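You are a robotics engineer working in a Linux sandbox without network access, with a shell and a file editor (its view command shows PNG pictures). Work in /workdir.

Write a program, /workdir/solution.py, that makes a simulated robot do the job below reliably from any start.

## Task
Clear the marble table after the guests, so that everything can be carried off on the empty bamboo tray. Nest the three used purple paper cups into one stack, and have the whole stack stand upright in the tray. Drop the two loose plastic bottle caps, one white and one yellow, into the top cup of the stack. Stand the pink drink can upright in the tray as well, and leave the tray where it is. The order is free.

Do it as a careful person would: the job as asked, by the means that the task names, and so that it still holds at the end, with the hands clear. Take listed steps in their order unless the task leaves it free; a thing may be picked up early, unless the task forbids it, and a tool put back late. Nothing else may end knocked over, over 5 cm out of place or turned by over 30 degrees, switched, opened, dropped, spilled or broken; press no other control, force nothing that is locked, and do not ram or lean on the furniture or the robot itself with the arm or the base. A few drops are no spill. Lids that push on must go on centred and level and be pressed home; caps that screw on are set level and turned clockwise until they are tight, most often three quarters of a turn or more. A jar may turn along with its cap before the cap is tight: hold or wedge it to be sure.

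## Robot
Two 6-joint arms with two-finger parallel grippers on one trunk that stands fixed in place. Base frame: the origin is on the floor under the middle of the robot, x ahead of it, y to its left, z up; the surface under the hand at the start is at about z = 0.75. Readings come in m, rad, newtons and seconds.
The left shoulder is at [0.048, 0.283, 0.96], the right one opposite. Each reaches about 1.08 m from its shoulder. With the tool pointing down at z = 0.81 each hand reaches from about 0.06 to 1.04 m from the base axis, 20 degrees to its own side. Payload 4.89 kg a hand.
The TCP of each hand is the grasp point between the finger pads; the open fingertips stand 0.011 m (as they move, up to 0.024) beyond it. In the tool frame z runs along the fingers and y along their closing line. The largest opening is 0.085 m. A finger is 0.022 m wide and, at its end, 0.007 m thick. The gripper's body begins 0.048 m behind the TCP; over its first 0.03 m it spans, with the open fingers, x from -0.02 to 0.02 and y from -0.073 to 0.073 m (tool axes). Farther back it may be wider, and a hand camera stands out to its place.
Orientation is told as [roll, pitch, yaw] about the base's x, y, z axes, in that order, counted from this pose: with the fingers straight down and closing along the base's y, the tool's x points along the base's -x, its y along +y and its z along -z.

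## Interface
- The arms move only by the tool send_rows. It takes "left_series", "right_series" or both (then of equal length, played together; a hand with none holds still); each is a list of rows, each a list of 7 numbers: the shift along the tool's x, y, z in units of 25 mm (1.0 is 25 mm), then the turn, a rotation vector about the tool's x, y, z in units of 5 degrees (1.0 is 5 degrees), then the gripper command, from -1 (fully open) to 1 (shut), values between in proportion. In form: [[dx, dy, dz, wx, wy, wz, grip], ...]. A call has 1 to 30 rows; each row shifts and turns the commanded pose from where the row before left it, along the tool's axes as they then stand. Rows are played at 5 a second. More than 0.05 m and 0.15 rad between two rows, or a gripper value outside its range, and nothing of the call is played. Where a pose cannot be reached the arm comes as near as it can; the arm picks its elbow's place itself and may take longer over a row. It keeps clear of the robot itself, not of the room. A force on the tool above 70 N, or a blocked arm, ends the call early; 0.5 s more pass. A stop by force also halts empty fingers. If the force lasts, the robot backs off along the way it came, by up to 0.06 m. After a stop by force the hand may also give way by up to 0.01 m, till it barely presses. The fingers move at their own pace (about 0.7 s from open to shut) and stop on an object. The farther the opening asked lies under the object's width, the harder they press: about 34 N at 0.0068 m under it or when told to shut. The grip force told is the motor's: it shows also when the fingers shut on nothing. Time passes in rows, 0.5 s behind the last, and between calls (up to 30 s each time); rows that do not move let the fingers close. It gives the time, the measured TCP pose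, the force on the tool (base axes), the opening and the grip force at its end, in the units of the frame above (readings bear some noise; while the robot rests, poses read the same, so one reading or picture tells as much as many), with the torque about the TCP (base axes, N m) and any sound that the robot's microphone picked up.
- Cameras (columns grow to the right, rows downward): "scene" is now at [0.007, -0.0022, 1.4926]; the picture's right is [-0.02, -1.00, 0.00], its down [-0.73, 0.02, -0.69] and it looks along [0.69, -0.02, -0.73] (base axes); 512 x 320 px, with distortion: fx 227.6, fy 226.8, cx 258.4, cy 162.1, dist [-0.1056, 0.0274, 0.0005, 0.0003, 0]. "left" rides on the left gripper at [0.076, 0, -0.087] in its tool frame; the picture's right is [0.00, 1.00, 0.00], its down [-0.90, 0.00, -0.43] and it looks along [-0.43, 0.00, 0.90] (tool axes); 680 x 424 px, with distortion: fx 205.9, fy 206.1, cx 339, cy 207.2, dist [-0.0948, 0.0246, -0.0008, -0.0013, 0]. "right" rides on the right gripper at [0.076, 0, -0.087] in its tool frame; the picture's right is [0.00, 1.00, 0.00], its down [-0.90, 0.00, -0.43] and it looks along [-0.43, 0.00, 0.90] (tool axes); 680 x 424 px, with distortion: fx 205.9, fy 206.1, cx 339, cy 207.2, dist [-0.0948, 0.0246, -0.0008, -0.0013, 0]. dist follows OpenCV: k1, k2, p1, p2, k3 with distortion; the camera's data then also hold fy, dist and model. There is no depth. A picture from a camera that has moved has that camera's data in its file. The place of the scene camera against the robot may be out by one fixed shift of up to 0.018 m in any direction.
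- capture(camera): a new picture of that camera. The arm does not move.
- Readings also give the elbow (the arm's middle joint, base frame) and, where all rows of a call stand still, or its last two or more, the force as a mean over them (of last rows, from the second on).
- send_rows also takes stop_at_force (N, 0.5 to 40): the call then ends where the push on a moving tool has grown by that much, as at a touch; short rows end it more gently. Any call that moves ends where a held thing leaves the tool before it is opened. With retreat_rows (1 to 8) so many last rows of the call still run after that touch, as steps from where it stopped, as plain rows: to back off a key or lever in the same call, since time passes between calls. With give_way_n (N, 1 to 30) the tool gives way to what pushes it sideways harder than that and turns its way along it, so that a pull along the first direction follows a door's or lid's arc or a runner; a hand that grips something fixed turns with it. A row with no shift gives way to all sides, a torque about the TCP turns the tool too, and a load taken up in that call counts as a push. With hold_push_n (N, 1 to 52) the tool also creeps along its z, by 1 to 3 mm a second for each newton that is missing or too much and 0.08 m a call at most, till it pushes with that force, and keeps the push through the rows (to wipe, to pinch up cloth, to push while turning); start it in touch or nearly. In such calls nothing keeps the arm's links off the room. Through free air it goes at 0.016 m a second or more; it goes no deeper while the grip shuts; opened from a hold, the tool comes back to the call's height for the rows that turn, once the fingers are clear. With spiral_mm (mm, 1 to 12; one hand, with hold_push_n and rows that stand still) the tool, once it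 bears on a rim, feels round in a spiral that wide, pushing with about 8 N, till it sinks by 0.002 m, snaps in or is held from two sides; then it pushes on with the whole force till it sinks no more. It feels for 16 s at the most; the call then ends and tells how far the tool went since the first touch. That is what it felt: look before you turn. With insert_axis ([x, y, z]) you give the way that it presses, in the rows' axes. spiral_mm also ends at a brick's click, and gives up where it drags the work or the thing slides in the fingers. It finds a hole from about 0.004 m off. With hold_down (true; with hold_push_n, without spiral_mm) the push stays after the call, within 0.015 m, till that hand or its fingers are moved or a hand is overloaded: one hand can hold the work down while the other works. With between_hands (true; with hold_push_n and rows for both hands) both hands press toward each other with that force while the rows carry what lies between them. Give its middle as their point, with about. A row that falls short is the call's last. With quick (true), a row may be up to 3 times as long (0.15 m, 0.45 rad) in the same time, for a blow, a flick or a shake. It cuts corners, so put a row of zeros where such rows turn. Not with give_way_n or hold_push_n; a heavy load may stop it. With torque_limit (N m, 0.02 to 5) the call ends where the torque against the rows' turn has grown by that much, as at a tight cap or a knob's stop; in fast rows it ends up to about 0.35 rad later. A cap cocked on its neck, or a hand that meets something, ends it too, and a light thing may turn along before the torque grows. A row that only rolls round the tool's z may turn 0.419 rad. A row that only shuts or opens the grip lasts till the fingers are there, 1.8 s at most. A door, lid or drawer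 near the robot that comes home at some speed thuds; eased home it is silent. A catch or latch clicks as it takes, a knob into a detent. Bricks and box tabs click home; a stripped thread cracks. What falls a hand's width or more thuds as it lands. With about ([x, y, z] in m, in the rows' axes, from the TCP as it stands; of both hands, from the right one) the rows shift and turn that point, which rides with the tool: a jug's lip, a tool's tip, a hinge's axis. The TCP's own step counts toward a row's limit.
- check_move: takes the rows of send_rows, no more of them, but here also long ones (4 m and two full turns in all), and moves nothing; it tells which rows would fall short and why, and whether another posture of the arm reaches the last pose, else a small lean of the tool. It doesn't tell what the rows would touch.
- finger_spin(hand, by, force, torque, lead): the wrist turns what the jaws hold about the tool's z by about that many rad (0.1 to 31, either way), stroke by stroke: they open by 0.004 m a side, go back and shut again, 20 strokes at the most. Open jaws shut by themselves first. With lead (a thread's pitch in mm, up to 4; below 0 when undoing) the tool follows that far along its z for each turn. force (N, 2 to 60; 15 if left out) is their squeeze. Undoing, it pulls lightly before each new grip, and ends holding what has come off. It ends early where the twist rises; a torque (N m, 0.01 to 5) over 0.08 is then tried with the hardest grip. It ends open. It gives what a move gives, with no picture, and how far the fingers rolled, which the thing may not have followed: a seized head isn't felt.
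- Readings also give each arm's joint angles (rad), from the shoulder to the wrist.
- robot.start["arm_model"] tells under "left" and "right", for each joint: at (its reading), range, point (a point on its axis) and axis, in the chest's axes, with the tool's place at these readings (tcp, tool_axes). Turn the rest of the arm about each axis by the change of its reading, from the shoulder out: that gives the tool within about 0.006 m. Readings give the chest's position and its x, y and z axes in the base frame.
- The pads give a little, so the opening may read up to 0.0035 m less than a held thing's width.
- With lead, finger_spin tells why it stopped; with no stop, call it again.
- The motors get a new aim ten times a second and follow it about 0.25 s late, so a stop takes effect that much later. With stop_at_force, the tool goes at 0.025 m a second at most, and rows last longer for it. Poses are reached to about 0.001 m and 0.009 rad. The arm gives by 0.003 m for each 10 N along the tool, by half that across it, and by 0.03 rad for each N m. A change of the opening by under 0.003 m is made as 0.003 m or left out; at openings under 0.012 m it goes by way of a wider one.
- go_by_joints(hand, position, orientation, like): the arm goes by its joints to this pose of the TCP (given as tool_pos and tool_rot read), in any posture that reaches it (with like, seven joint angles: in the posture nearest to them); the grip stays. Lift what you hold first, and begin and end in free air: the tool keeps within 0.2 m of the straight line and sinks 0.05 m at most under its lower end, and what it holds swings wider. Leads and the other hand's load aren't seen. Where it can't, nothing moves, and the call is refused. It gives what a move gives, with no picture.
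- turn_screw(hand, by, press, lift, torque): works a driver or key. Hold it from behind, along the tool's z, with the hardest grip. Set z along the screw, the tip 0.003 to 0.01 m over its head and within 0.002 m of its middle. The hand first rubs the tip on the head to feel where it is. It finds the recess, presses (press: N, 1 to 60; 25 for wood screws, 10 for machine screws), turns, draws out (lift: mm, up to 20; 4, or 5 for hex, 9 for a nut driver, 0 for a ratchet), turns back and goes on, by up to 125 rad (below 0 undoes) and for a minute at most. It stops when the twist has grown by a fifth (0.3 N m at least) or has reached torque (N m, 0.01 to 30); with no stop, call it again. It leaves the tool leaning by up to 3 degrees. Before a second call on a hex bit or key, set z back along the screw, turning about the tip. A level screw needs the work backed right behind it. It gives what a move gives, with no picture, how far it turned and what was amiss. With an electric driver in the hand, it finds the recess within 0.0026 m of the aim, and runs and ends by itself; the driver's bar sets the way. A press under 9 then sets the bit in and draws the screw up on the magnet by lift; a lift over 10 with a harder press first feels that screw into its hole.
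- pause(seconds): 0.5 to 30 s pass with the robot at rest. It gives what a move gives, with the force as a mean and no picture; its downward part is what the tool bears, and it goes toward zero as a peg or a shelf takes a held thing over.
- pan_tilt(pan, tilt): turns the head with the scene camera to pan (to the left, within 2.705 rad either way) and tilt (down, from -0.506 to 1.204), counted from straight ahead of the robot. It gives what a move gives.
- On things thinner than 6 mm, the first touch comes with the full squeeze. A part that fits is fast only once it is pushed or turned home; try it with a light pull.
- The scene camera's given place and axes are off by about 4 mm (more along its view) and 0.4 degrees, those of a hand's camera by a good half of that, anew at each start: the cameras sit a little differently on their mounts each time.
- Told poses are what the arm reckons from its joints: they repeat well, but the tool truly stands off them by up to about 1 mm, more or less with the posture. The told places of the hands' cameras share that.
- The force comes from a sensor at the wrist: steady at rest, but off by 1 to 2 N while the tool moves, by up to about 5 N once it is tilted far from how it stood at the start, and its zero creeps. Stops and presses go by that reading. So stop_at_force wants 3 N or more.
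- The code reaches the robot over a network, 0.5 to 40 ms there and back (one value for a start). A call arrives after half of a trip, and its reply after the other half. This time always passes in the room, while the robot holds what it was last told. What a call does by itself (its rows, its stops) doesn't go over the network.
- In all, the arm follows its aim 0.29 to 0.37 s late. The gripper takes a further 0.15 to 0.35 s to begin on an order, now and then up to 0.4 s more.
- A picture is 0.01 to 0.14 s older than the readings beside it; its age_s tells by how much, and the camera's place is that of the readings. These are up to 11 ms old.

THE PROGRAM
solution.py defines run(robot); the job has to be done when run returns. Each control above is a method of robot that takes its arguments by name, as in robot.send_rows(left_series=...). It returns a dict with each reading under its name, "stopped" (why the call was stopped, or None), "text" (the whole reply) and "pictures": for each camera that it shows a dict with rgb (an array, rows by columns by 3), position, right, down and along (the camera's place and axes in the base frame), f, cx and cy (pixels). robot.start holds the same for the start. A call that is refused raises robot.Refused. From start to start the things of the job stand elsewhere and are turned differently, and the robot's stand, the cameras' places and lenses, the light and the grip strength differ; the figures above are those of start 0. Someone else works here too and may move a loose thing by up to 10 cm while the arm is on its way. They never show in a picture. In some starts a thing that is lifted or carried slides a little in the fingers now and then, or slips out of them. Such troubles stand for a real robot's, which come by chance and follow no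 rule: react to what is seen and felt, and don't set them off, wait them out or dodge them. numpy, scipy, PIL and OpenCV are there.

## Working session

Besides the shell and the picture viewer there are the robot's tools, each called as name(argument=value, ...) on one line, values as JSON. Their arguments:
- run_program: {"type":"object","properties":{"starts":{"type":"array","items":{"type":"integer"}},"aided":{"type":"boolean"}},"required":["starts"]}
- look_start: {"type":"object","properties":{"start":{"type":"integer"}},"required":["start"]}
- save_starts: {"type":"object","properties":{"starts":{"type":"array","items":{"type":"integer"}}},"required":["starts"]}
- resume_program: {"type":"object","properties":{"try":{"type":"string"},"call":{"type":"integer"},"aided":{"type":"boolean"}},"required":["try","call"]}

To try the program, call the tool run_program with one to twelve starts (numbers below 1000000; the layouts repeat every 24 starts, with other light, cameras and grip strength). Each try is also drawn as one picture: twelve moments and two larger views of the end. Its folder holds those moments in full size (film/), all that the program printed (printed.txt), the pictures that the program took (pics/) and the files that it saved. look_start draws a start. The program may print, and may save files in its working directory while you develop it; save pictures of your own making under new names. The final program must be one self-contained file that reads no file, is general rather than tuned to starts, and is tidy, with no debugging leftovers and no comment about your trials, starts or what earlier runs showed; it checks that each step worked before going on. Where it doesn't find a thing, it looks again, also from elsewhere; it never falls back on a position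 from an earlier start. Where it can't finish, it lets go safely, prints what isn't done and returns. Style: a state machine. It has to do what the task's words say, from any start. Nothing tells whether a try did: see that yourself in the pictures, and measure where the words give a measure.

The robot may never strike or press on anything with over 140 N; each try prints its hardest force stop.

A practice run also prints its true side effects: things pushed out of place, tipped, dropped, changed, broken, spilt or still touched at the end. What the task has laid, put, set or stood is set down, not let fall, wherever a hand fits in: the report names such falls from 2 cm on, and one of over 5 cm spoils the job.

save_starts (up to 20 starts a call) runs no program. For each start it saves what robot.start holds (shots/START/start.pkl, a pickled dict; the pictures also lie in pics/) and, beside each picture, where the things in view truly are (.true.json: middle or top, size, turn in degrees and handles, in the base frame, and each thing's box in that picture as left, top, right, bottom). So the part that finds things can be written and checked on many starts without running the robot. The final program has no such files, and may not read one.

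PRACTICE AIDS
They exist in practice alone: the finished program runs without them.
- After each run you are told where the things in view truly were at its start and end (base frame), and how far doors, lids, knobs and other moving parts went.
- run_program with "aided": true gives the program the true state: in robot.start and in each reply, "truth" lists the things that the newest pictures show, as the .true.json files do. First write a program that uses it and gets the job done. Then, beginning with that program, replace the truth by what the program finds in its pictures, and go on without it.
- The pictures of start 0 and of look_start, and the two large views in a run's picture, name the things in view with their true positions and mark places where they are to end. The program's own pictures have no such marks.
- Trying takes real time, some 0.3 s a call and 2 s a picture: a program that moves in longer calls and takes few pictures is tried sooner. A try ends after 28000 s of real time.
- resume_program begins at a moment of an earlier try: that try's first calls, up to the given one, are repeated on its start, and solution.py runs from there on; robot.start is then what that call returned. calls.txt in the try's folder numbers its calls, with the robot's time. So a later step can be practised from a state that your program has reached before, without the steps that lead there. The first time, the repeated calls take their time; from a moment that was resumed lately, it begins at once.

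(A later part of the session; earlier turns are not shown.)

```bash
cd /workdir && cat src/40_plan.py
```

```text
# --------------------------------------------------------------------------- planning

SPINS = np.radians(np.arange(0, 360, 15))
PLENTY = 0.03
ENOUGH = 0.003
PINCH_DEPTH = 0.027
CARRY_HEIGHT = 0.048


@dataclass(eq=False)
class Grip:
    """A way to hold a thing: the tool's pose in the thing's frame, and the way back in the tool's frame."""
    hold: np.ndarray
    back: np.ndarray
    opening: float
    width: float
    flipped: bool = False
    cost: float = 0.0

    @property
    def clear(self):
        return self.hold @ pose(self.back)

    @property
    def bite(self):
        """How far the fingertips reach down a cup's wall from its rim."""
        tips = np.array([(x, 0, fingertip(self.width)) for x in (-0.011, 0.011)])
        return CUP_HEIGHT - apply(self.hold, tips)[:, 2].min()


@dataclass(eq=False)
class Goal:
    """Where a thing is to be let go, from how far above it gets there, and what it goes into."""
    thing: Thing
    hover: float
    room: float = PLENTY
    into: Thing = None


def frames(thing, spins):
    """Frames with z along the thing's axis, spun about it."""
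    if thing.axis[2] > 0.9:
        axes = shortest_turn(UP, thing.axis)
    else:
        level = unit(np.cross(UP, thing.axis))
        axes = np.stack([np.cross(level, thing.axis), level, thing.axis], -1)
    return pose(thing.foot, axes @ turn(UP, spins))


def rim_grips(pitches):
    """One finger inside the cup and one outside, both lying along its sloping wall."""
    grips = []
    for side, pitch in itertools.product((-1, 1), np.radians(pitches)):
        axes = turn((1, 0, 0), side * np.radians(8)) @ tool_axes(0, pitch)
        depth = (PINCH_DEPTH - 0.011 * abs(np.sin(pitch))) / np.cos(pitch)
        position = (0, -side * CUP_MOUTH, CUP_HEIGHT) - axes[:, 2] * (fingertip(0.005) - depth)
        back = -0.055 * tool_axes(0, pitch)[:, 2] @ axes
        grips.append(Grip(pose(position, axes), back, 0.034, 0.0055, cost=0.03 * abs(pitch)))
    return grips


def side_grips(flipped=True):
    """Round the lowest cup of a stack, where it is narrow enough for the fingers."""
    grips = []
    for pitch, level, width, cost in ((82, 0.058, 0.0712, 0.0), (88, 0.068, 0.073, 0.004)):
        axes = tool_axes(0, np.radians(pitch)) @ turn(UP, np.pi)
        grips.append(Grip(pose((-0.002, 0, level), axes), -0.075 * UP, FULL_GAP, width, flipped, cost))
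    return grips


def can_grips():
    return [Grip(pose((0, 0, level), tool_axes(0, np.radians(pitch))), -0.07 * UP, FULL_GAP, 0.0655, cost=cost)
            for pitch, level, cost in ((55, 0.086, 0.0), (35, 0.088, 0.004))]


def cap_grips():
    grips = []
    for pitch in np.radians((0, 25)):
        axes = tool_axes(0, pitch)
        tips = (0, 0, 0.0025 + 0.011 * np.sin(pitch)) + 0.003 * np.sin(pitch) * axes[:, 2] * (1, 0, 0)
        position = tips - fingertip(2 * CAP_RADIUS) * axes[:, 2]
        grips.append(Grip(pose(position, axes), 0.045 * UP @ axes, 0.068, 0.0405, cost=0.03 * pitch))
    return grips


def grips_for(thing):
    if thing.kind != "cup":
        return can_grips() if thing.kind == "can" else cap_grips()
    if thing.upright:
        return side_grips() if thing.count > 1 else rim_grips((0,))
    return side_grips(flipped=False) + rim_grips((-40, 40) if thing.count == 1 else ())


def place_balls(poses, balls):
    centres = apply(poses, balls[:, :3])
    return np.concatenate([centres, np.broadcast_to(balls[:, 3:], centres.shape[:-1] + (1,))], -1)


def clearance(balls, obstacles):
    gaps = [np.min(obstacle.distance(balls[..., :3]) - balls[..., 3], axis=-1) for obstacle in obstacles]
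    return np.min(gaps + [np.full(balls.shape[:-2], PLENTY)], axis=0)


def margin(arm, poses, flipped, gap, obstacles, load=None):
    """How much room each pose leaves, in metres: to the end of reach and joints, the table and obstacles."""
    joints, spare, arm_balls = arm.solve(poses, flipped)
    balls = np.concatenate([place_balls(poses, gripper_balls(gap)), arm_balls], -2)
    heights = balls[..., 2] - balls[..., 3] - TABLE_Z
    angles = np.min([np.min(joints - arm.limits[:, 0], -1), np.min(arm.limits[:, 1] - joints, -1) - 0.05,
                     np.abs(np.sin(joints[..., 4])) - 0.4, 2.65 - joints[..., 2], joints[..., 1] + 0.7], 0)
    return np.min([2 * (spare - 0.003), 0.1 * angles, clearance(balls, obstacles),
                   np.min(heights + np.where(balls[..., 3] < 0.01, PLENTY, 0), -1),
                   np.min(balls[..., :-8, 0] - balls[..., :-8, 3], -1) - 0.12,
                   clearance(place_balls(poses, load), obstacles) if load is not None else spare + PLENTY], 0)


def path_margin(arm, path, flipped, gap, obstacles, load=None):
    """The least margin along a path; a tight start is allowed as long as it gets no tighter."""
    if np.abs(np.diff(arm.solve(path, flipped)[0], axis=0)).max() > 0.6:
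        return -1.0
    margins = margin(arm, path, flipped, gap, obstacles, load)
    margins[:np.argmax(np.diff(margins) < -0.001) if (np.diff(margins) < -0.001).any() else -1] = PLENTY
    return margins.min()


def others(obstacles, *left_out):
    return [obstacle for obstacle in obstacles if obstacle not in left_out]


def pick_margins(arm, thing, grip, obstacles):
    held = frames(thing, SPINS)
    before = held @ grip.clear
    poses = np.stack([held @ grip.hold, before, shifted(before, 0.08 * UP), shifted(held @ grip.hold, 0.05 * UP)])
    margins = margin(arm, poses, grip.flipped, grip.opening, others(obstacles, thing)).min(0)
    if thing.kind != "cap" and not thing.upright:
        margins[np.abs(poses[0, :, 2, 1]) > 0.2] = -1.0
    return margins


def release_poses(grip, goals):
    """Tool poses at, above and withdrawn from each goal, for all spins: (3, goals, spins, 4, 4)."""
    held = np.stack([frames(goal.thing, SPINS) for goal in goals])
    hover = np.array([goal.hover for goal in goals])[:, None, None] * UP
    return np.stack([held @ grip.hold, shifted(held @ grip.hold, hover), held @ grip.clear])


def release_margins(arm, grip, goals, obstacles):
    around = others(obstacles, *(goal.into for goal in goals))
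    margins = margin(arm, release_poses(grip, goals), grip.flipped, grip.opening, around).min(0)
    rooms = np.array([goal.room for goal in goals])[:, None]
    return np.minimum(margins, rooms) + 0.1 * (margins + rooms - 2 * PLENTY)


def best_first(options, work_out, most):
    """The best (score, plan) among options (promise, ...), or None.

    `work_out` turns an option into (loss, plan) or None. It is called only while an option can still win.
    """
    best = None
    for promise, *option in sorted(options, key=lambda option: -option[0])[:most]:
        if best and promise < best[0] + 0.001:
            break
        found = work_out(*option)
        if found and (not best or promise + found[0] > best[0]):
            best = (promise + found[0], found[1])
    return best


def carry_route(arm, grip, thing, first, last, obstacles):
    """Score and legs of a way from one frame of the held thing to another, as low over the table as is clear.

    A thing that lies is first turned about the vertical, and stood up after that.
    """
    load = thing.moved(np.linalg.inv(grip.hold) @ np.linalg.inv(first)).balls()
    way = (last - first)[:3, 3] * (1, 1, 0)
    aside = np.cross(UP, unit(way))
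    inland = aside @ (np.mean([obstacle.middle for obstacle in obstacles], axis=0) - first[:3, 3])
    lying = thing.axis[2] < 0.9
    lowest = max(TABLE_Z + (0.1 if lying else CARRY_HEIGHT), first[2, 3])

    def work_out(level, detour):
        corners = list(blend(first, last, (0, 0.5, 1, 1)))
        corners[1][:3, 3] += detour * aside
        if last[2, 3] > level + 0.02 and np.linalg.norm(way) > 0.1:
            corners[2][:2, 3] += (0.125 * unit((corners[1 if detour else 0] - last)[:3, 3] * (1, 1, 0)))[:2]
        if not detour:
            corners[1] = blend(corners[0], corners[2], [0.5])[0]
        if lying:
            corners[1][:3, :3] = last[:3, :3] @ first[:3, :3].T @ shortest_turn(UP, thing.axis) @ first[:3, :3]
        for corner in corners[:3]:
            corner[2, 3] = level
        corners[3] = corners[2].copy()
        corners[3][2, 3] = max(level, last[2, 3])
        legs = [[first, corners[0]], corners[:3], corners[2:], [corners[3], last]]
        legs = [trace(leg) for leg in legs if max(separation(leg[0], leg[-1])) > 0.001]
        path = np.concatenate([[first], *legs, [last]]) @ grip.hold
        room = path_margin(arm, path, grip.flipped, grip.width, obstacles, load)
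        return (min(room - 0.016, 0), legs) if room > ENOUGH else None

    options = [(-0.12 * rise - 0.02 * abs(detour) - 0.003 * (detour * inland < 0), lowest + rise, detour)
               for rise, detour in itertools.product((0, 0.1, 0.17), (0, 0.1, -0.1, 0.2, -0.2))]
    return best_first(options, work_out, len(options))


def free_route(hand, goal, obstacles):
    """A path for the empty hand: up as far as needed, across by the joints, and down to the goal."""
    arm, flipped, best = hand.arm, hand.flipped, (-np.inf, None)
    for rise, fall in sorted(itertools.product((0, 0.08, 0.16, 0.28), repeat=2), key=sum):
        first, last = shifted(hand.aim, rise * UP), shifted(goal, fall * UP)
        (start, end), spare, _ = arm.solve(np.stack([first, last]), flipped)
        if spare.min() < 0:
            continue
        middle = arm.forward(np.linspace(start, end, 2 + int(np.abs(end - start).max() / 0.04)))
        legs = [trace([hand.aim, first])] * (rise > 0) + [middle] + [trace([last, goal])] * (fall > 0)
        room = path_margin(arm, np.concatenate(legs), flipped, FULL_GAP, obstacles)
        if room > best[0] + 0.002:
            best = (room, legs)
        if room > PLENTY - 0.002:
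            break
    if best[0] < -0.01:
        raise Setback(f"the {hand.name} hand has no clear way")
    return best[1]


def plan_release(arm, grip, thing, first, goals, obstacles):
    """Score, goal and route for a thing that is held at the frame `first`; the route ends above the goal."""
    if not goals:
        return None
    margins = release_margins(arm, grip, goals, obstacles)
    joints = arm.solve(release_poses(grip, goals)[1], grip.flipped)[0]
    scores = margins - 0.003 * np.abs(joints - arm.solve(first @ grip.hold, grip.flipped)[0]).max(-1)

    def work_out(goal, spin):
        last = shifted(frames(goal.thing, spin), goal.hover * UP)
        route = carry_route(arm, grip, thing, first, last, obstacles)
        return route and (route[0], (goal, route[1]))

    options = [(scores[i, j] - scores.max(), goals[i], SPINS[j]) for i, j in np.argwhere(margins > 0)]
    return best_first(options, work_out, 10)


def plan_pick(hands, thing, goals_for, obstacles, luck):
    """Hand, grip and spin of the roomiest way to bring a thing to a goal. `luck` varies it after setbacks."""
    options = []
    rest = others(obstacles, thing)
    for grip in grips_for(thing):
        goals = goals_for(grip)
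        for hand in hands:
            picks = pick_margins(hand.arm, thing, grip, obstacles)
            if not goals or picks.max() < ENOUGH:
                continue
            margins = np.minimum(picks, release_margins(hand.arm, grip, goals, rest).max())
            joints = hand.arm.solve(frames(thing, SPINS) @ grip.hold, grip.flipped)[0]
            effort = 0.002 * (np.abs(joints[:, 5]) + 2 * np.abs(np.cos(joints[:, 4])) + 2 * np.abs(joints[:, 0]))
            scores = margins + 0.1 * picks - effort - grip.cost + luck(len(SPINS))
            options += [(scores[i], hand, grip, SPINS[i], goals) for i in np.argsort(-scores)[:4] if margins[i] > 0]

    def work_out(hand, grip, spin, goals):
        release = plan_release(hand.arm, grip, thing, frames(thing, spin), goals, rest)
        return release and (release[0], (hand, grip, spin))

    best = best_first(options, work_out, 12)


def nest_goals(stack, grip):
    """A cup is let go in a stack when the outer fingertip is just above the stack's rim."""
    sunk = CUP_HEIGHT - max(grip.bite + 0.0025, NEST_PITCH + 0.005)
    return [Goal(Thing("cup", stack.top - sunk * UP), sunk + 0.035, into=stack)]


def drop_goals(stack):
    """A cap is let go just over the stack's mouth, leaning where the arm needs that to reach."""
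    goals = []
    for lean, heading in [(0, 0)] + list(itertools.product((0.45, 0.8), (-0.5, 0.5))):
        axis = -tool_axes(heading, lean)[:, 2]
        cap = Thing("cap", stack.top + (0.008 + 0.02 * lean) * UP, axis)
        goals.append(Goal(cap, 0.02, PLENTY - 0.015 * lean, stack))
    return goals


def standing_goals(thing, feet, hover, rooms, obstacles):
    neighbours = [obstacle for obstacle in others(obstacles, thing) if isinstance(obstacle, Thing)]
    goals = []
    for foot, room in zip(feet, rooms):
        there = replace(thing, foot=foot, axis=UP)
        goals.append(Goal(there, hover, min(room, clearance(there.balls(), neighbours))))
    return [goal for goal in goals if goal.room > 0.006]


def tray_goals(thing, tray, obstacles):
    """Places on the tray's floor, each with its room to the walls and to what stands there."""
    feet = apply(tray.frame, np.mgrid[-0.09:0.091:0.01, -0.05:0.051:0.01, TRAY_FLOOR:1].reshape(3, -1).T)
    hover = TABLE_Z + CARRY_HEIGHT - TRAY_FLOOR
    return standing_goals(thing, feet, hover, tray.inside(feet) - thing.radius(0.02), obstacles)


def table_goals(thing, places, tray, obstacles):
    """Free ones among places that are known to be on the table, the earlier ones preferred."""
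    feet = np.array([(*place[:2], TABLE_Z) for place in places])
    rooms = np.minimum(np.abs(tray.inside(feet)) - TRAY_WALL - thing.radius(0.02), np.linspace(PLENTY, 0.015, len(feet)))
    feet[tray.inside(feet) > 0, 2] = TRAY_FLOOR
    return standing_goals(thing, feet, 0.025, rooms, obstacles)


def leave_room(goals, hands, place, tray):
    """Lower the room of the can's goals to what they leave for bringing the stack in from a place afterwards."""
    stack = Thing("cup", np.r_[place[:2], TABLE_Z], extra=2 * NEST_PITCH)
    spots = tray_goals(stack, tray, [])
    cup_balls = np.stack([spot.thing.balls() for spot in spots])
    margins, balls = [], []
    for hand, grip in itertools.product(hands, side_grips()):
        pick = pick_margins(hand.arm, stack, grip, [tray]).max()
        scores = np.minimum(release_margins(hand.arm, grip, spots, [tray]), pick) - grip.cost
        poses = release_poses(grip, spots)
        for which, spin in itertools.chain(*(zip(range(len(spots)), np.argsort(-scores)[:, k]) for k in range(2))):
            if scores[which, spin] > 0:
                margins.append(scores[which, spin])
                gripper = place_balls(poses[::2, which, spin], gripper_balls(FULL_GAP)).reshape(-1, 4)
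                balls.append(np.concatenate([gripper, cup_balls[which]]))
    if not margins:
        return goals
    margins, balls = np.array(margins), np.array(balls)
    return [replace(goal, room=min(goal.room, np.minimum(margins, clearance(balls, [goal.thing])).max()))
            for goal in goals]
```

```bash
cd /workdir && cat src/60_job.py
```

```text
# --------------------------------------------------------------------------- the job

INVENTORY = ("cup", "cup", "cup", "can", *CAP_COLOURS)
CAMERA_AT = np.array([0.076, 0.0, -0.087])
CLEAR_SIGHT = unit(np.array([-0.25, 0.0, 1.0]))
MOST_SETBACKS = 14
MOST_MOVES = 30
MOST_ROUTES = 12


def looking_at(target, heading, pitch, distance):
    """The tool pose that has a target in the hand camera's view, well clear of the fingers."""
    axes = tool_axes(heading, pitch)
    return pose(target - axes @ (distance * CLEAR_SIGHT + CAMERA_AT), axes)


def differ(a, b):
    """Whether two poses of a thing are further apart than the cameras may err."""
    shift, tilt = (0.01, 0.12) if a.kind == "can" else (0.005, 0.05)
    return np.linalg.norm(a.foot - b.foot) > shift or np.linalg.norm(a.axis - b.axis) > tilt


@dataclass(eq=False)
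class Move:
    """One thing on its way. `goals_for` gives its goals for a grip, in the world as last seen."""
    thing: Thing
    goals_for: object
    hand: Hand
    grip: Grip
    spin: float
    origin: Thing = None
    frame: np.ndarray = None
    goal: Goal = None
    route: list = None
    routes: int = 0
    returning: bool = False

    @property
    def height(self):
        """How far the thing still is above its goal."""
        return self.frame[2, 3] - self.goal.thing.foot[2]

    @property
    def load(self):
        """The thing where the hand has it."""
        return replace(self.thing, foot=self.frame[:3, 3], axis=self.frame[:3, 2])


class Job:
    """A state machine. Each state is a method that returns the next one."""

    def __init__(self, robot):
        self.robot = robot
        self.readings = dict(robot.start)
        self.hands = [Hand(robot, name, self.readings) for name in HANDS]
        self.eyes = Eyes(robot, self.hands)
        self.random = np.random.default_rng(0)
        self.world = None
        self.move = None
        self.missing = list(INVENTORY)
        self.caps_inside = set()
        self.table_places = []
        self.setbacks = 0
        self.moves = 0

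    def run(self):
        state = self.begin
        while state:
            try:
                state = state()
            except (Setback, self.robot.Refused) as setback:
                print(f"Setback: {setback}")
                self.setbacks += 1
                state = self.recover if self.setbacks <= MOST_SETBACKS + 3 else self.report

    # ---- going about

    @property
    def obstacles(self):
        return self.world.obstacles if self.world else []

    def luck(self, count):
        return self.random.normal(0, 0.001 * min(self.setbacks, 5), count)

    def travel(self, hand, goal, flipped=False):
        if hand.flipped != flipped:
            place = (0.66, -hand.arm.side * 0.32, 1.2)
            stations = {False: pose(place, tool_axes(0, 0.3)), True: pose(place, tool_axes(0, 1.3) @ turn(UP, np.pi))}
            self.travel(hand, stations[hand.flipped], hand.flipped)
            hand.go_by_joints(stations[flipped], flipped)
        if max(separation(hand.aim, goal)) > 0.002:
            hand.move(*free_route(hand, goal, self.obstacles), speed=0.22)

    def visit(self, hand, goal, flipped=False):
        """Take one hand somewhere while the other one waits aside and watches the table."""
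        for other in others(self.hands, hand):
            self.travel(other, pose((0.42, -other.arm.side * 0.52, 1.24), tool_axes(other.arm.side * 1.0, 0.45)))
        self.travel(hand, goal, flipped)

    def overview(self):
        """Bring both hands up high over their own sides, and look with all cameras."""
        for hand in sorted(self.hands, key=lambda hand: -hand.arm.side * hand.aim[1, 3]):
            hand.opening = FULL_GAP
            self.travel(hand, pose((0.52, -hand.arm.side * 0.25, 1.22), tool_axes(hand.arm.side * 0.25, 0.15)))
        return self.eyes.look_round()

    def look_from(self, choices):
        """A view from the first (hand, pose) that has room, or None."""
        for hand, goal in choices:
            if margin(hand.arm, goal, False, FULL_GAP, self.obstacles) > 0.01:
                self.visit(hand, goal)
                return self.eyes.look(hand.name)
        return None

    def look_at(self, target, distance, pitches):
        hands = sorted(self.hands, key=lambda hand: np.linalg.norm(hand.aim[:3, 3] - target))
        return self.look_from((hand, looking_at(target, hand.arm.bearing(target), pitch, distance))
                              for pitch in pitches for hand in hands)

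    # ---- seeing

    def take_stock(self, views, slack=0.004):
        tray = find_tray(views, self.world, slack)
        if tray is None:
            self.missing = ["tray"]
            return
        things, missing = find_things(views, tray, INVENTORY, self.world.things if self.world else [], slack)
        self.world = World(things, tray)
        self.caps_inside &= set(missing)
        self.missing = [sort for sort in missing if sort not in self.caps_inside]

    def search(self, views, slack=0.004):
        """Take stock, and add views from elsewhere while something is missing."""
        self.take_stock(views, slack)
        for place in ((0.95, 0.1), (0.5, -0.25), (0.5, 0.3), (0.75, -0.2), (0.75, 0.35)):
            if not self.missing:
                break
            view = self.look_at(np.r_[place, TABLE_Z], 0.5, (0.0, 0.3))
            if view:
                views.append(view)
                self.take_stock(views, slack)

    def look_inside(self, stack, colours):
        for distance in (0.2, 0.25):
            for hand in sorted(self.hands, key=lambda hand: np.linalg.norm(hand.aim[:3, 3] - stack.top)):
                axes = [tool_axes(hand.arm.bearing(stack.top), pitch) for pitch in (0.0, 0.2)]
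                view = self.look_from((hand, pose(stack.top + distance * UP - tool @ CAMERA_AT, tool)) for tool in axes)
                if view:
                    self.caps_inside |= {top_cap(view, track(stack, [view], [], 0.012) or stack)} & set(colours)
                    self.missing = [sort for sort in self.missing if sort not in self.caps_inside]
                    return

    # ---- states

    def begin(self):
        """Find everything, and calibrate the cameras on it with the hands turned both ways."""
        self.readings.update(self.robot.pan_tilt(pan=0.05, tilt=0.8))
        *views, scene = self.overview()
        self.search(views, slack=0.008)
        if not self.world or not self.world.things:
            return self.report
        centre = np.mean([thing.foot for thing in self.world.things], axis=0)
        for hand, heading in itertools.product(self.hands, (-1.0, 1.0)):
            target = centre + (0.05, -hand.arm.side * 0.08, 0)
            views.append(self.look_from((hand, looking_at(target, heading, 0.0, far)) for far in (0.45, 0.55)))
        views = [view for view in views if view]
        self.take_stock(views, slack=0.008)
        self.eyes.calibrate(views + [scene], self.world)
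        self.table_places = [thing.middle for thing in self.world.things]
        return self.survey

    def survey(self):
        self.move = None
        self.search(self.overview())
        unseen = [sort for sort in self.missing if sort in CAP_COLOURS]
        if unseen and self.stack:
            self.look_inside(self.stack, unseen)
        return self.choose

    @property
    def stack(self):
        """The standing cup or nest that takes the others."""
        standing = [cup for cup in self.world.all("cup") if cup.upright]
        return max(standing, key=lambda cup: cup.count - abs(cup.foot[1]), default=None)

    def in_tray(self, thing):
        return thing.upright and self.world.tray.inside(thing.foot) > thing.radius(0) - 0.004

    def to_table(self, thing, places):
        return thing, lambda grip: table_goals(thing, places, self.world.tray, self.obstacles)

    def to_tray(self, thing):
        def goals_for(grip):
            goals = tray_goals(thing, self.world.tray, self.obstacles)
            waiting = [cup for cup in self.world.all("cup") if not self.in_tray(cup)]
            if thing.kind == "can" and waiting:
                return leave_room(goals, self.hands, (self.stack or waiting[0]).middle, self.world.tray)
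            return goals
        return thing, goals_for

    def errands(self):
        """What is still to be moved and its goals, the most pressing first. The last ones only make room."""
        world, stack = self.world, self.stack
        for cup in world.all("cup"):
            if not cup.upright:
                yield self.to_table(cup, [cup.middle] + self.table_places)
        if stack and not self.caps_inside:
            singles = [cup for cup in others(world.all("cup"), stack) if cup.upright and cup.count == 1]
            for cup in sorted(singles, key=lambda cup: np.linalg.norm(cup.foot - stack.foot)):
                yield cup, lambda grip: nest_goals(stack, grip)
        yield from (self.to_tray(can) for can in world.all("can") if not self.in_tray(can))
        if not stack:
            return
        for cap in sorted(world.all("cap"), key=lambda cap: cap.colour):
            yield cap, lambda grip: drop_goals(stack)
        if stack.count > 1 and not self.in_tray(stack):
            yield self.to_tray(stack)
            self.setbacks += 4
            yield from (self.to_tray(can) for can in world.all("can") if self.setbacks % 8 < 4)
            yield self.to_table(stack, [place for place in self.table_places if stack.distance(place) > 0.05])

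    def choose(self):
        if self.setbacks > MOST_SETBACKS or self.moves >= MOST_MOVES or "tray" in self.missing:
            return self.finish
        for thing, goals_for in self.errands():
            pick = plan_pick(self.hands, thing, goals_for, self.obstacles, self.luck)
            if pick:
                self.move = Move(thing, goals_for, *pick)
                self.moves += 1
                return self.approach
        return self.finish

    def approach(self):
        """Come up to the thing in two steps, looking again before each."""
        move, hand = self.move, self.move.hand
        hand.opening = move.grip.opening
        self.visit(hand, shifted(frames(move.thing, move.spin) @ move.grip.clear, 0.08 * UP), move.grip.flipped)
        for place, speed in ((move.grip.clear, 0.12), (move.grip.hold, 0.06)):
            seen = track(move.thing, [self.eyes.look(hand.name)], others(self.world.things, move.thing), 0.03)
            if seen is None or np.linalg.norm(seen.middle - move.thing.middle) > 0.015:
                raise Setback(f"the {move.thing.kind} is not where it was")
            move.thing.foot, move.thing.axis = seen.foot, seen.axis
            move.frame = frames(move.thing, move.spin)
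            hand.move(move.frame @ place, speed=speed)
        return self.grasp

    def grasp(self):
        move, hand = self.move, self.move.hand
        hand.set_gap(max(move.grip.width - 0.012, 0))
        if not hand.holding or abs(hand.gap - move.grip.width) > 0.005:
            raise Setback(f"the fingers did not close on the {move.thing.kind}")
        move.origin = replace(move.thing)
        self.bring(shifted(move.frame, 0.025 * UP), speed=0.06)
        return self.check_hold

    def bring(self, leg, speed, feeling=False):
        """Carry the thing through some frames, or feel the way to one; returns whether it touched."""
        move, hand = self.move, self.move.hand
        try:
            touched = hand.feel(leg @ move.grip.hold, speed) if feeling else hand.move(leg @ move.grip.hold, speed=speed)
        finally:
            move.frame = hand.aim @ np.linalg.inv(move.grip.hold)
        if not hand.holding:
            raise Setback(f"the {move.thing.kind} slipped out of the fingers")
        return touched

    def measure_hold(self):
        """Look how the thing sits in the fingers; returns whether that has changed."""
        move, hand = self.move, self.move.hand
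        if move.thing.kind == "cap":
            return False
        load, views = move.load, [self.eyes.look(hand.name)]
        seen, certainty = settle_held(load, views, hand.pose, hand.gap, widely=False)
        if certainty < 0.62 or differ(seen, load):
            seen, certainty = settle_held(load, views + [self.eyes.look("scene")], hand.pose, hand.gap, widely=True)
        if certainty < 0.38:
            raise Setback(f"it cannot be seen how the {move.thing.kind} sits in the fingers")
        if not differ(seen, load):
            return False
        move.frame = pose(seen.foot, shortest_turn(load.axis, seen.axis) @ move.frame[:3, :3])
        move.grip = replace(move.grip, hold=np.linalg.inv(move.frame) @ hand.aim)
        return True

    def check_hold(self):
        move = self.move
        if self.measure_hold():
            move.route = None
            if move.thing.kind == "cup" and move.grip.bite < 0.008 and not move.returning:
                raise Setback("the cup has slid to the fingertips")
        if move.route is None:
            return self.lay_route
        return self.check_goal if len(move.route) <= 1 else self.carry

    def lay_route(self):
        move = self.move
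        found = plan_release(move.hand.arm, move.grip, move.load, move.frame, move.goals_for(move.grip),
                             others(self.obstacles, move.thing))
        move.routes += 1
        if not found or move.routes > MOST_ROUTES:
            raise Setback(f"there is no way to set the {move.thing.kind} down")
        move.goal, legs = found[1]
        move.route = [part for leg in legs for part in np.array_split(leg, 1 + len(leg) // 11)]
        return self.carry if move.route else self.check_goal

    def carry(self):
        self.bring(self.move.route.pop(0), speed=0.12)
        return self.check_hold

    def check_goal(self):
        """See that what the thing goes into, and what stands near it, are still in their places."""
        move, world = self.move, self.world
        views = self.eyes.look_round()
        standing = others(world.things, move.thing)
        near = [thing for thing in standing if np.linalg.norm((thing.middle - move.goal.thing.foot)[:2]) < 0.2]
        if world.tray.inside(move.goal.thing.foot) > 0:
            near.append(world.tray)
        changed = False
        for model in near:
            seen = track(model, views, others(standing, model) + [move.load], 0.11)
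            if seen is None and model is move.goal.into:
                raise Setback("the cup to be filled is not where it was")
            if seen and np.linalg.norm(seen.middle - model.middle) > 0.005:
                vars(model).update(vars(seen))
                changed = True
        return self.lay_route if changed else self.carry if move.route else self.lower

    def lower(self):
        """Feel the way down to the goal. What stops early is lifted and looked at again."""
        move, into = self.move, self.move.goal.into
        if move.thing.kind == "cap":
            self.bring(shifted(move.frame, -move.height * UP), speed=0.08)
            return self.let_go
        depth, speed = (move.height, 0.025) if into else (move.height + 0.003, 0.012)
        touched = self.bring(shifted(move.frame, -depth * UP), speed, feeling=True)
        changed = not into and self.measure_hold()
        if move.height < (0.03 if into else 0.012 if touched else 0.006) and move.frame[2, 2] > 0.98:
            return self.let_go
        self.bring(shifted(move.frame, (move.goal.hover - move.height) * UP), speed=0.06)
        if not (changed or self.measure_hold()):
            raise Setback(f"the {move.thing.kind} met something on its way down")
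        return self.lay_route

    def let_go(self):
        move, hand = self.move, self.move.hand
        hand.set_gap(move.grip.opening)
        if move.goal.into:
            self.world.things.remove(move.thing)
            move.goal.into.extra += NEST_PITCH * (move.thing.kind == "cup")
        else:
            vars(move.thing).update(vars(move.goal.thing))
        hand.move(hand.aim @ pose(move.grip.back), speed=0.1)
        if move.goal.into and move.thing.kind == "cap":
            self.look_inside(move.goal.into, [move.thing.colour])
        return self.survey

    def recover(self):
        """Put back what is still held, or free the fingers, then look at everything again."""
        move = self.move
        if not self.world:
            return self.begin
        if not move or move.frame is None:
            return self.survey
        hand = move.hand
        if move.origin and hand.holding:
            if not move.returning:
                places = [move.origin.foot if move.origin.upright else move.origin.middle] + self.table_places
                move.goals_for = self.to_table(move.thing, places)[1]
                move.returning, move.route, move.routes = True, None, 0
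                return self.check_hold
            hand.feel(shifted(hand.aim, (TABLE_Z - 0.003 - move.load.balls()[:, 2].min()) * UP), speed=0.025)
        self.move = None
        hand.set_gap(move.grip.opening)
        if np.linalg.norm(hand.aim[:3, 3] - (move.frame @ move.grip.clear)[:3, 3]) > 0.005:
            hand.move(hand.aim @ pose(move.grip.back), speed=0.08)
        return self.survey

    def finish(self):
        self.overview()
        return self.report

    def report(self):
        undone = [f"not found: {sort}" for sort in self.missing]
        if self.world:
            cups = self.world.all("cup")
            undone += ["the cups are not in one stack"] * (len(cups) > 1)
            undone += [f"the {cap.colour} cap is not in the top cup" for cap in self.world.all("cap")]
            undone += [f"a {thing.kind} does not stand in the tray" for thing in cups + self.world.all("can")
                       if not self.in_tray(thing)]
        print("Not done: " + "; ".join(undone) if undone else "Done.")


def run(robot):
    Job(robot).run()
```

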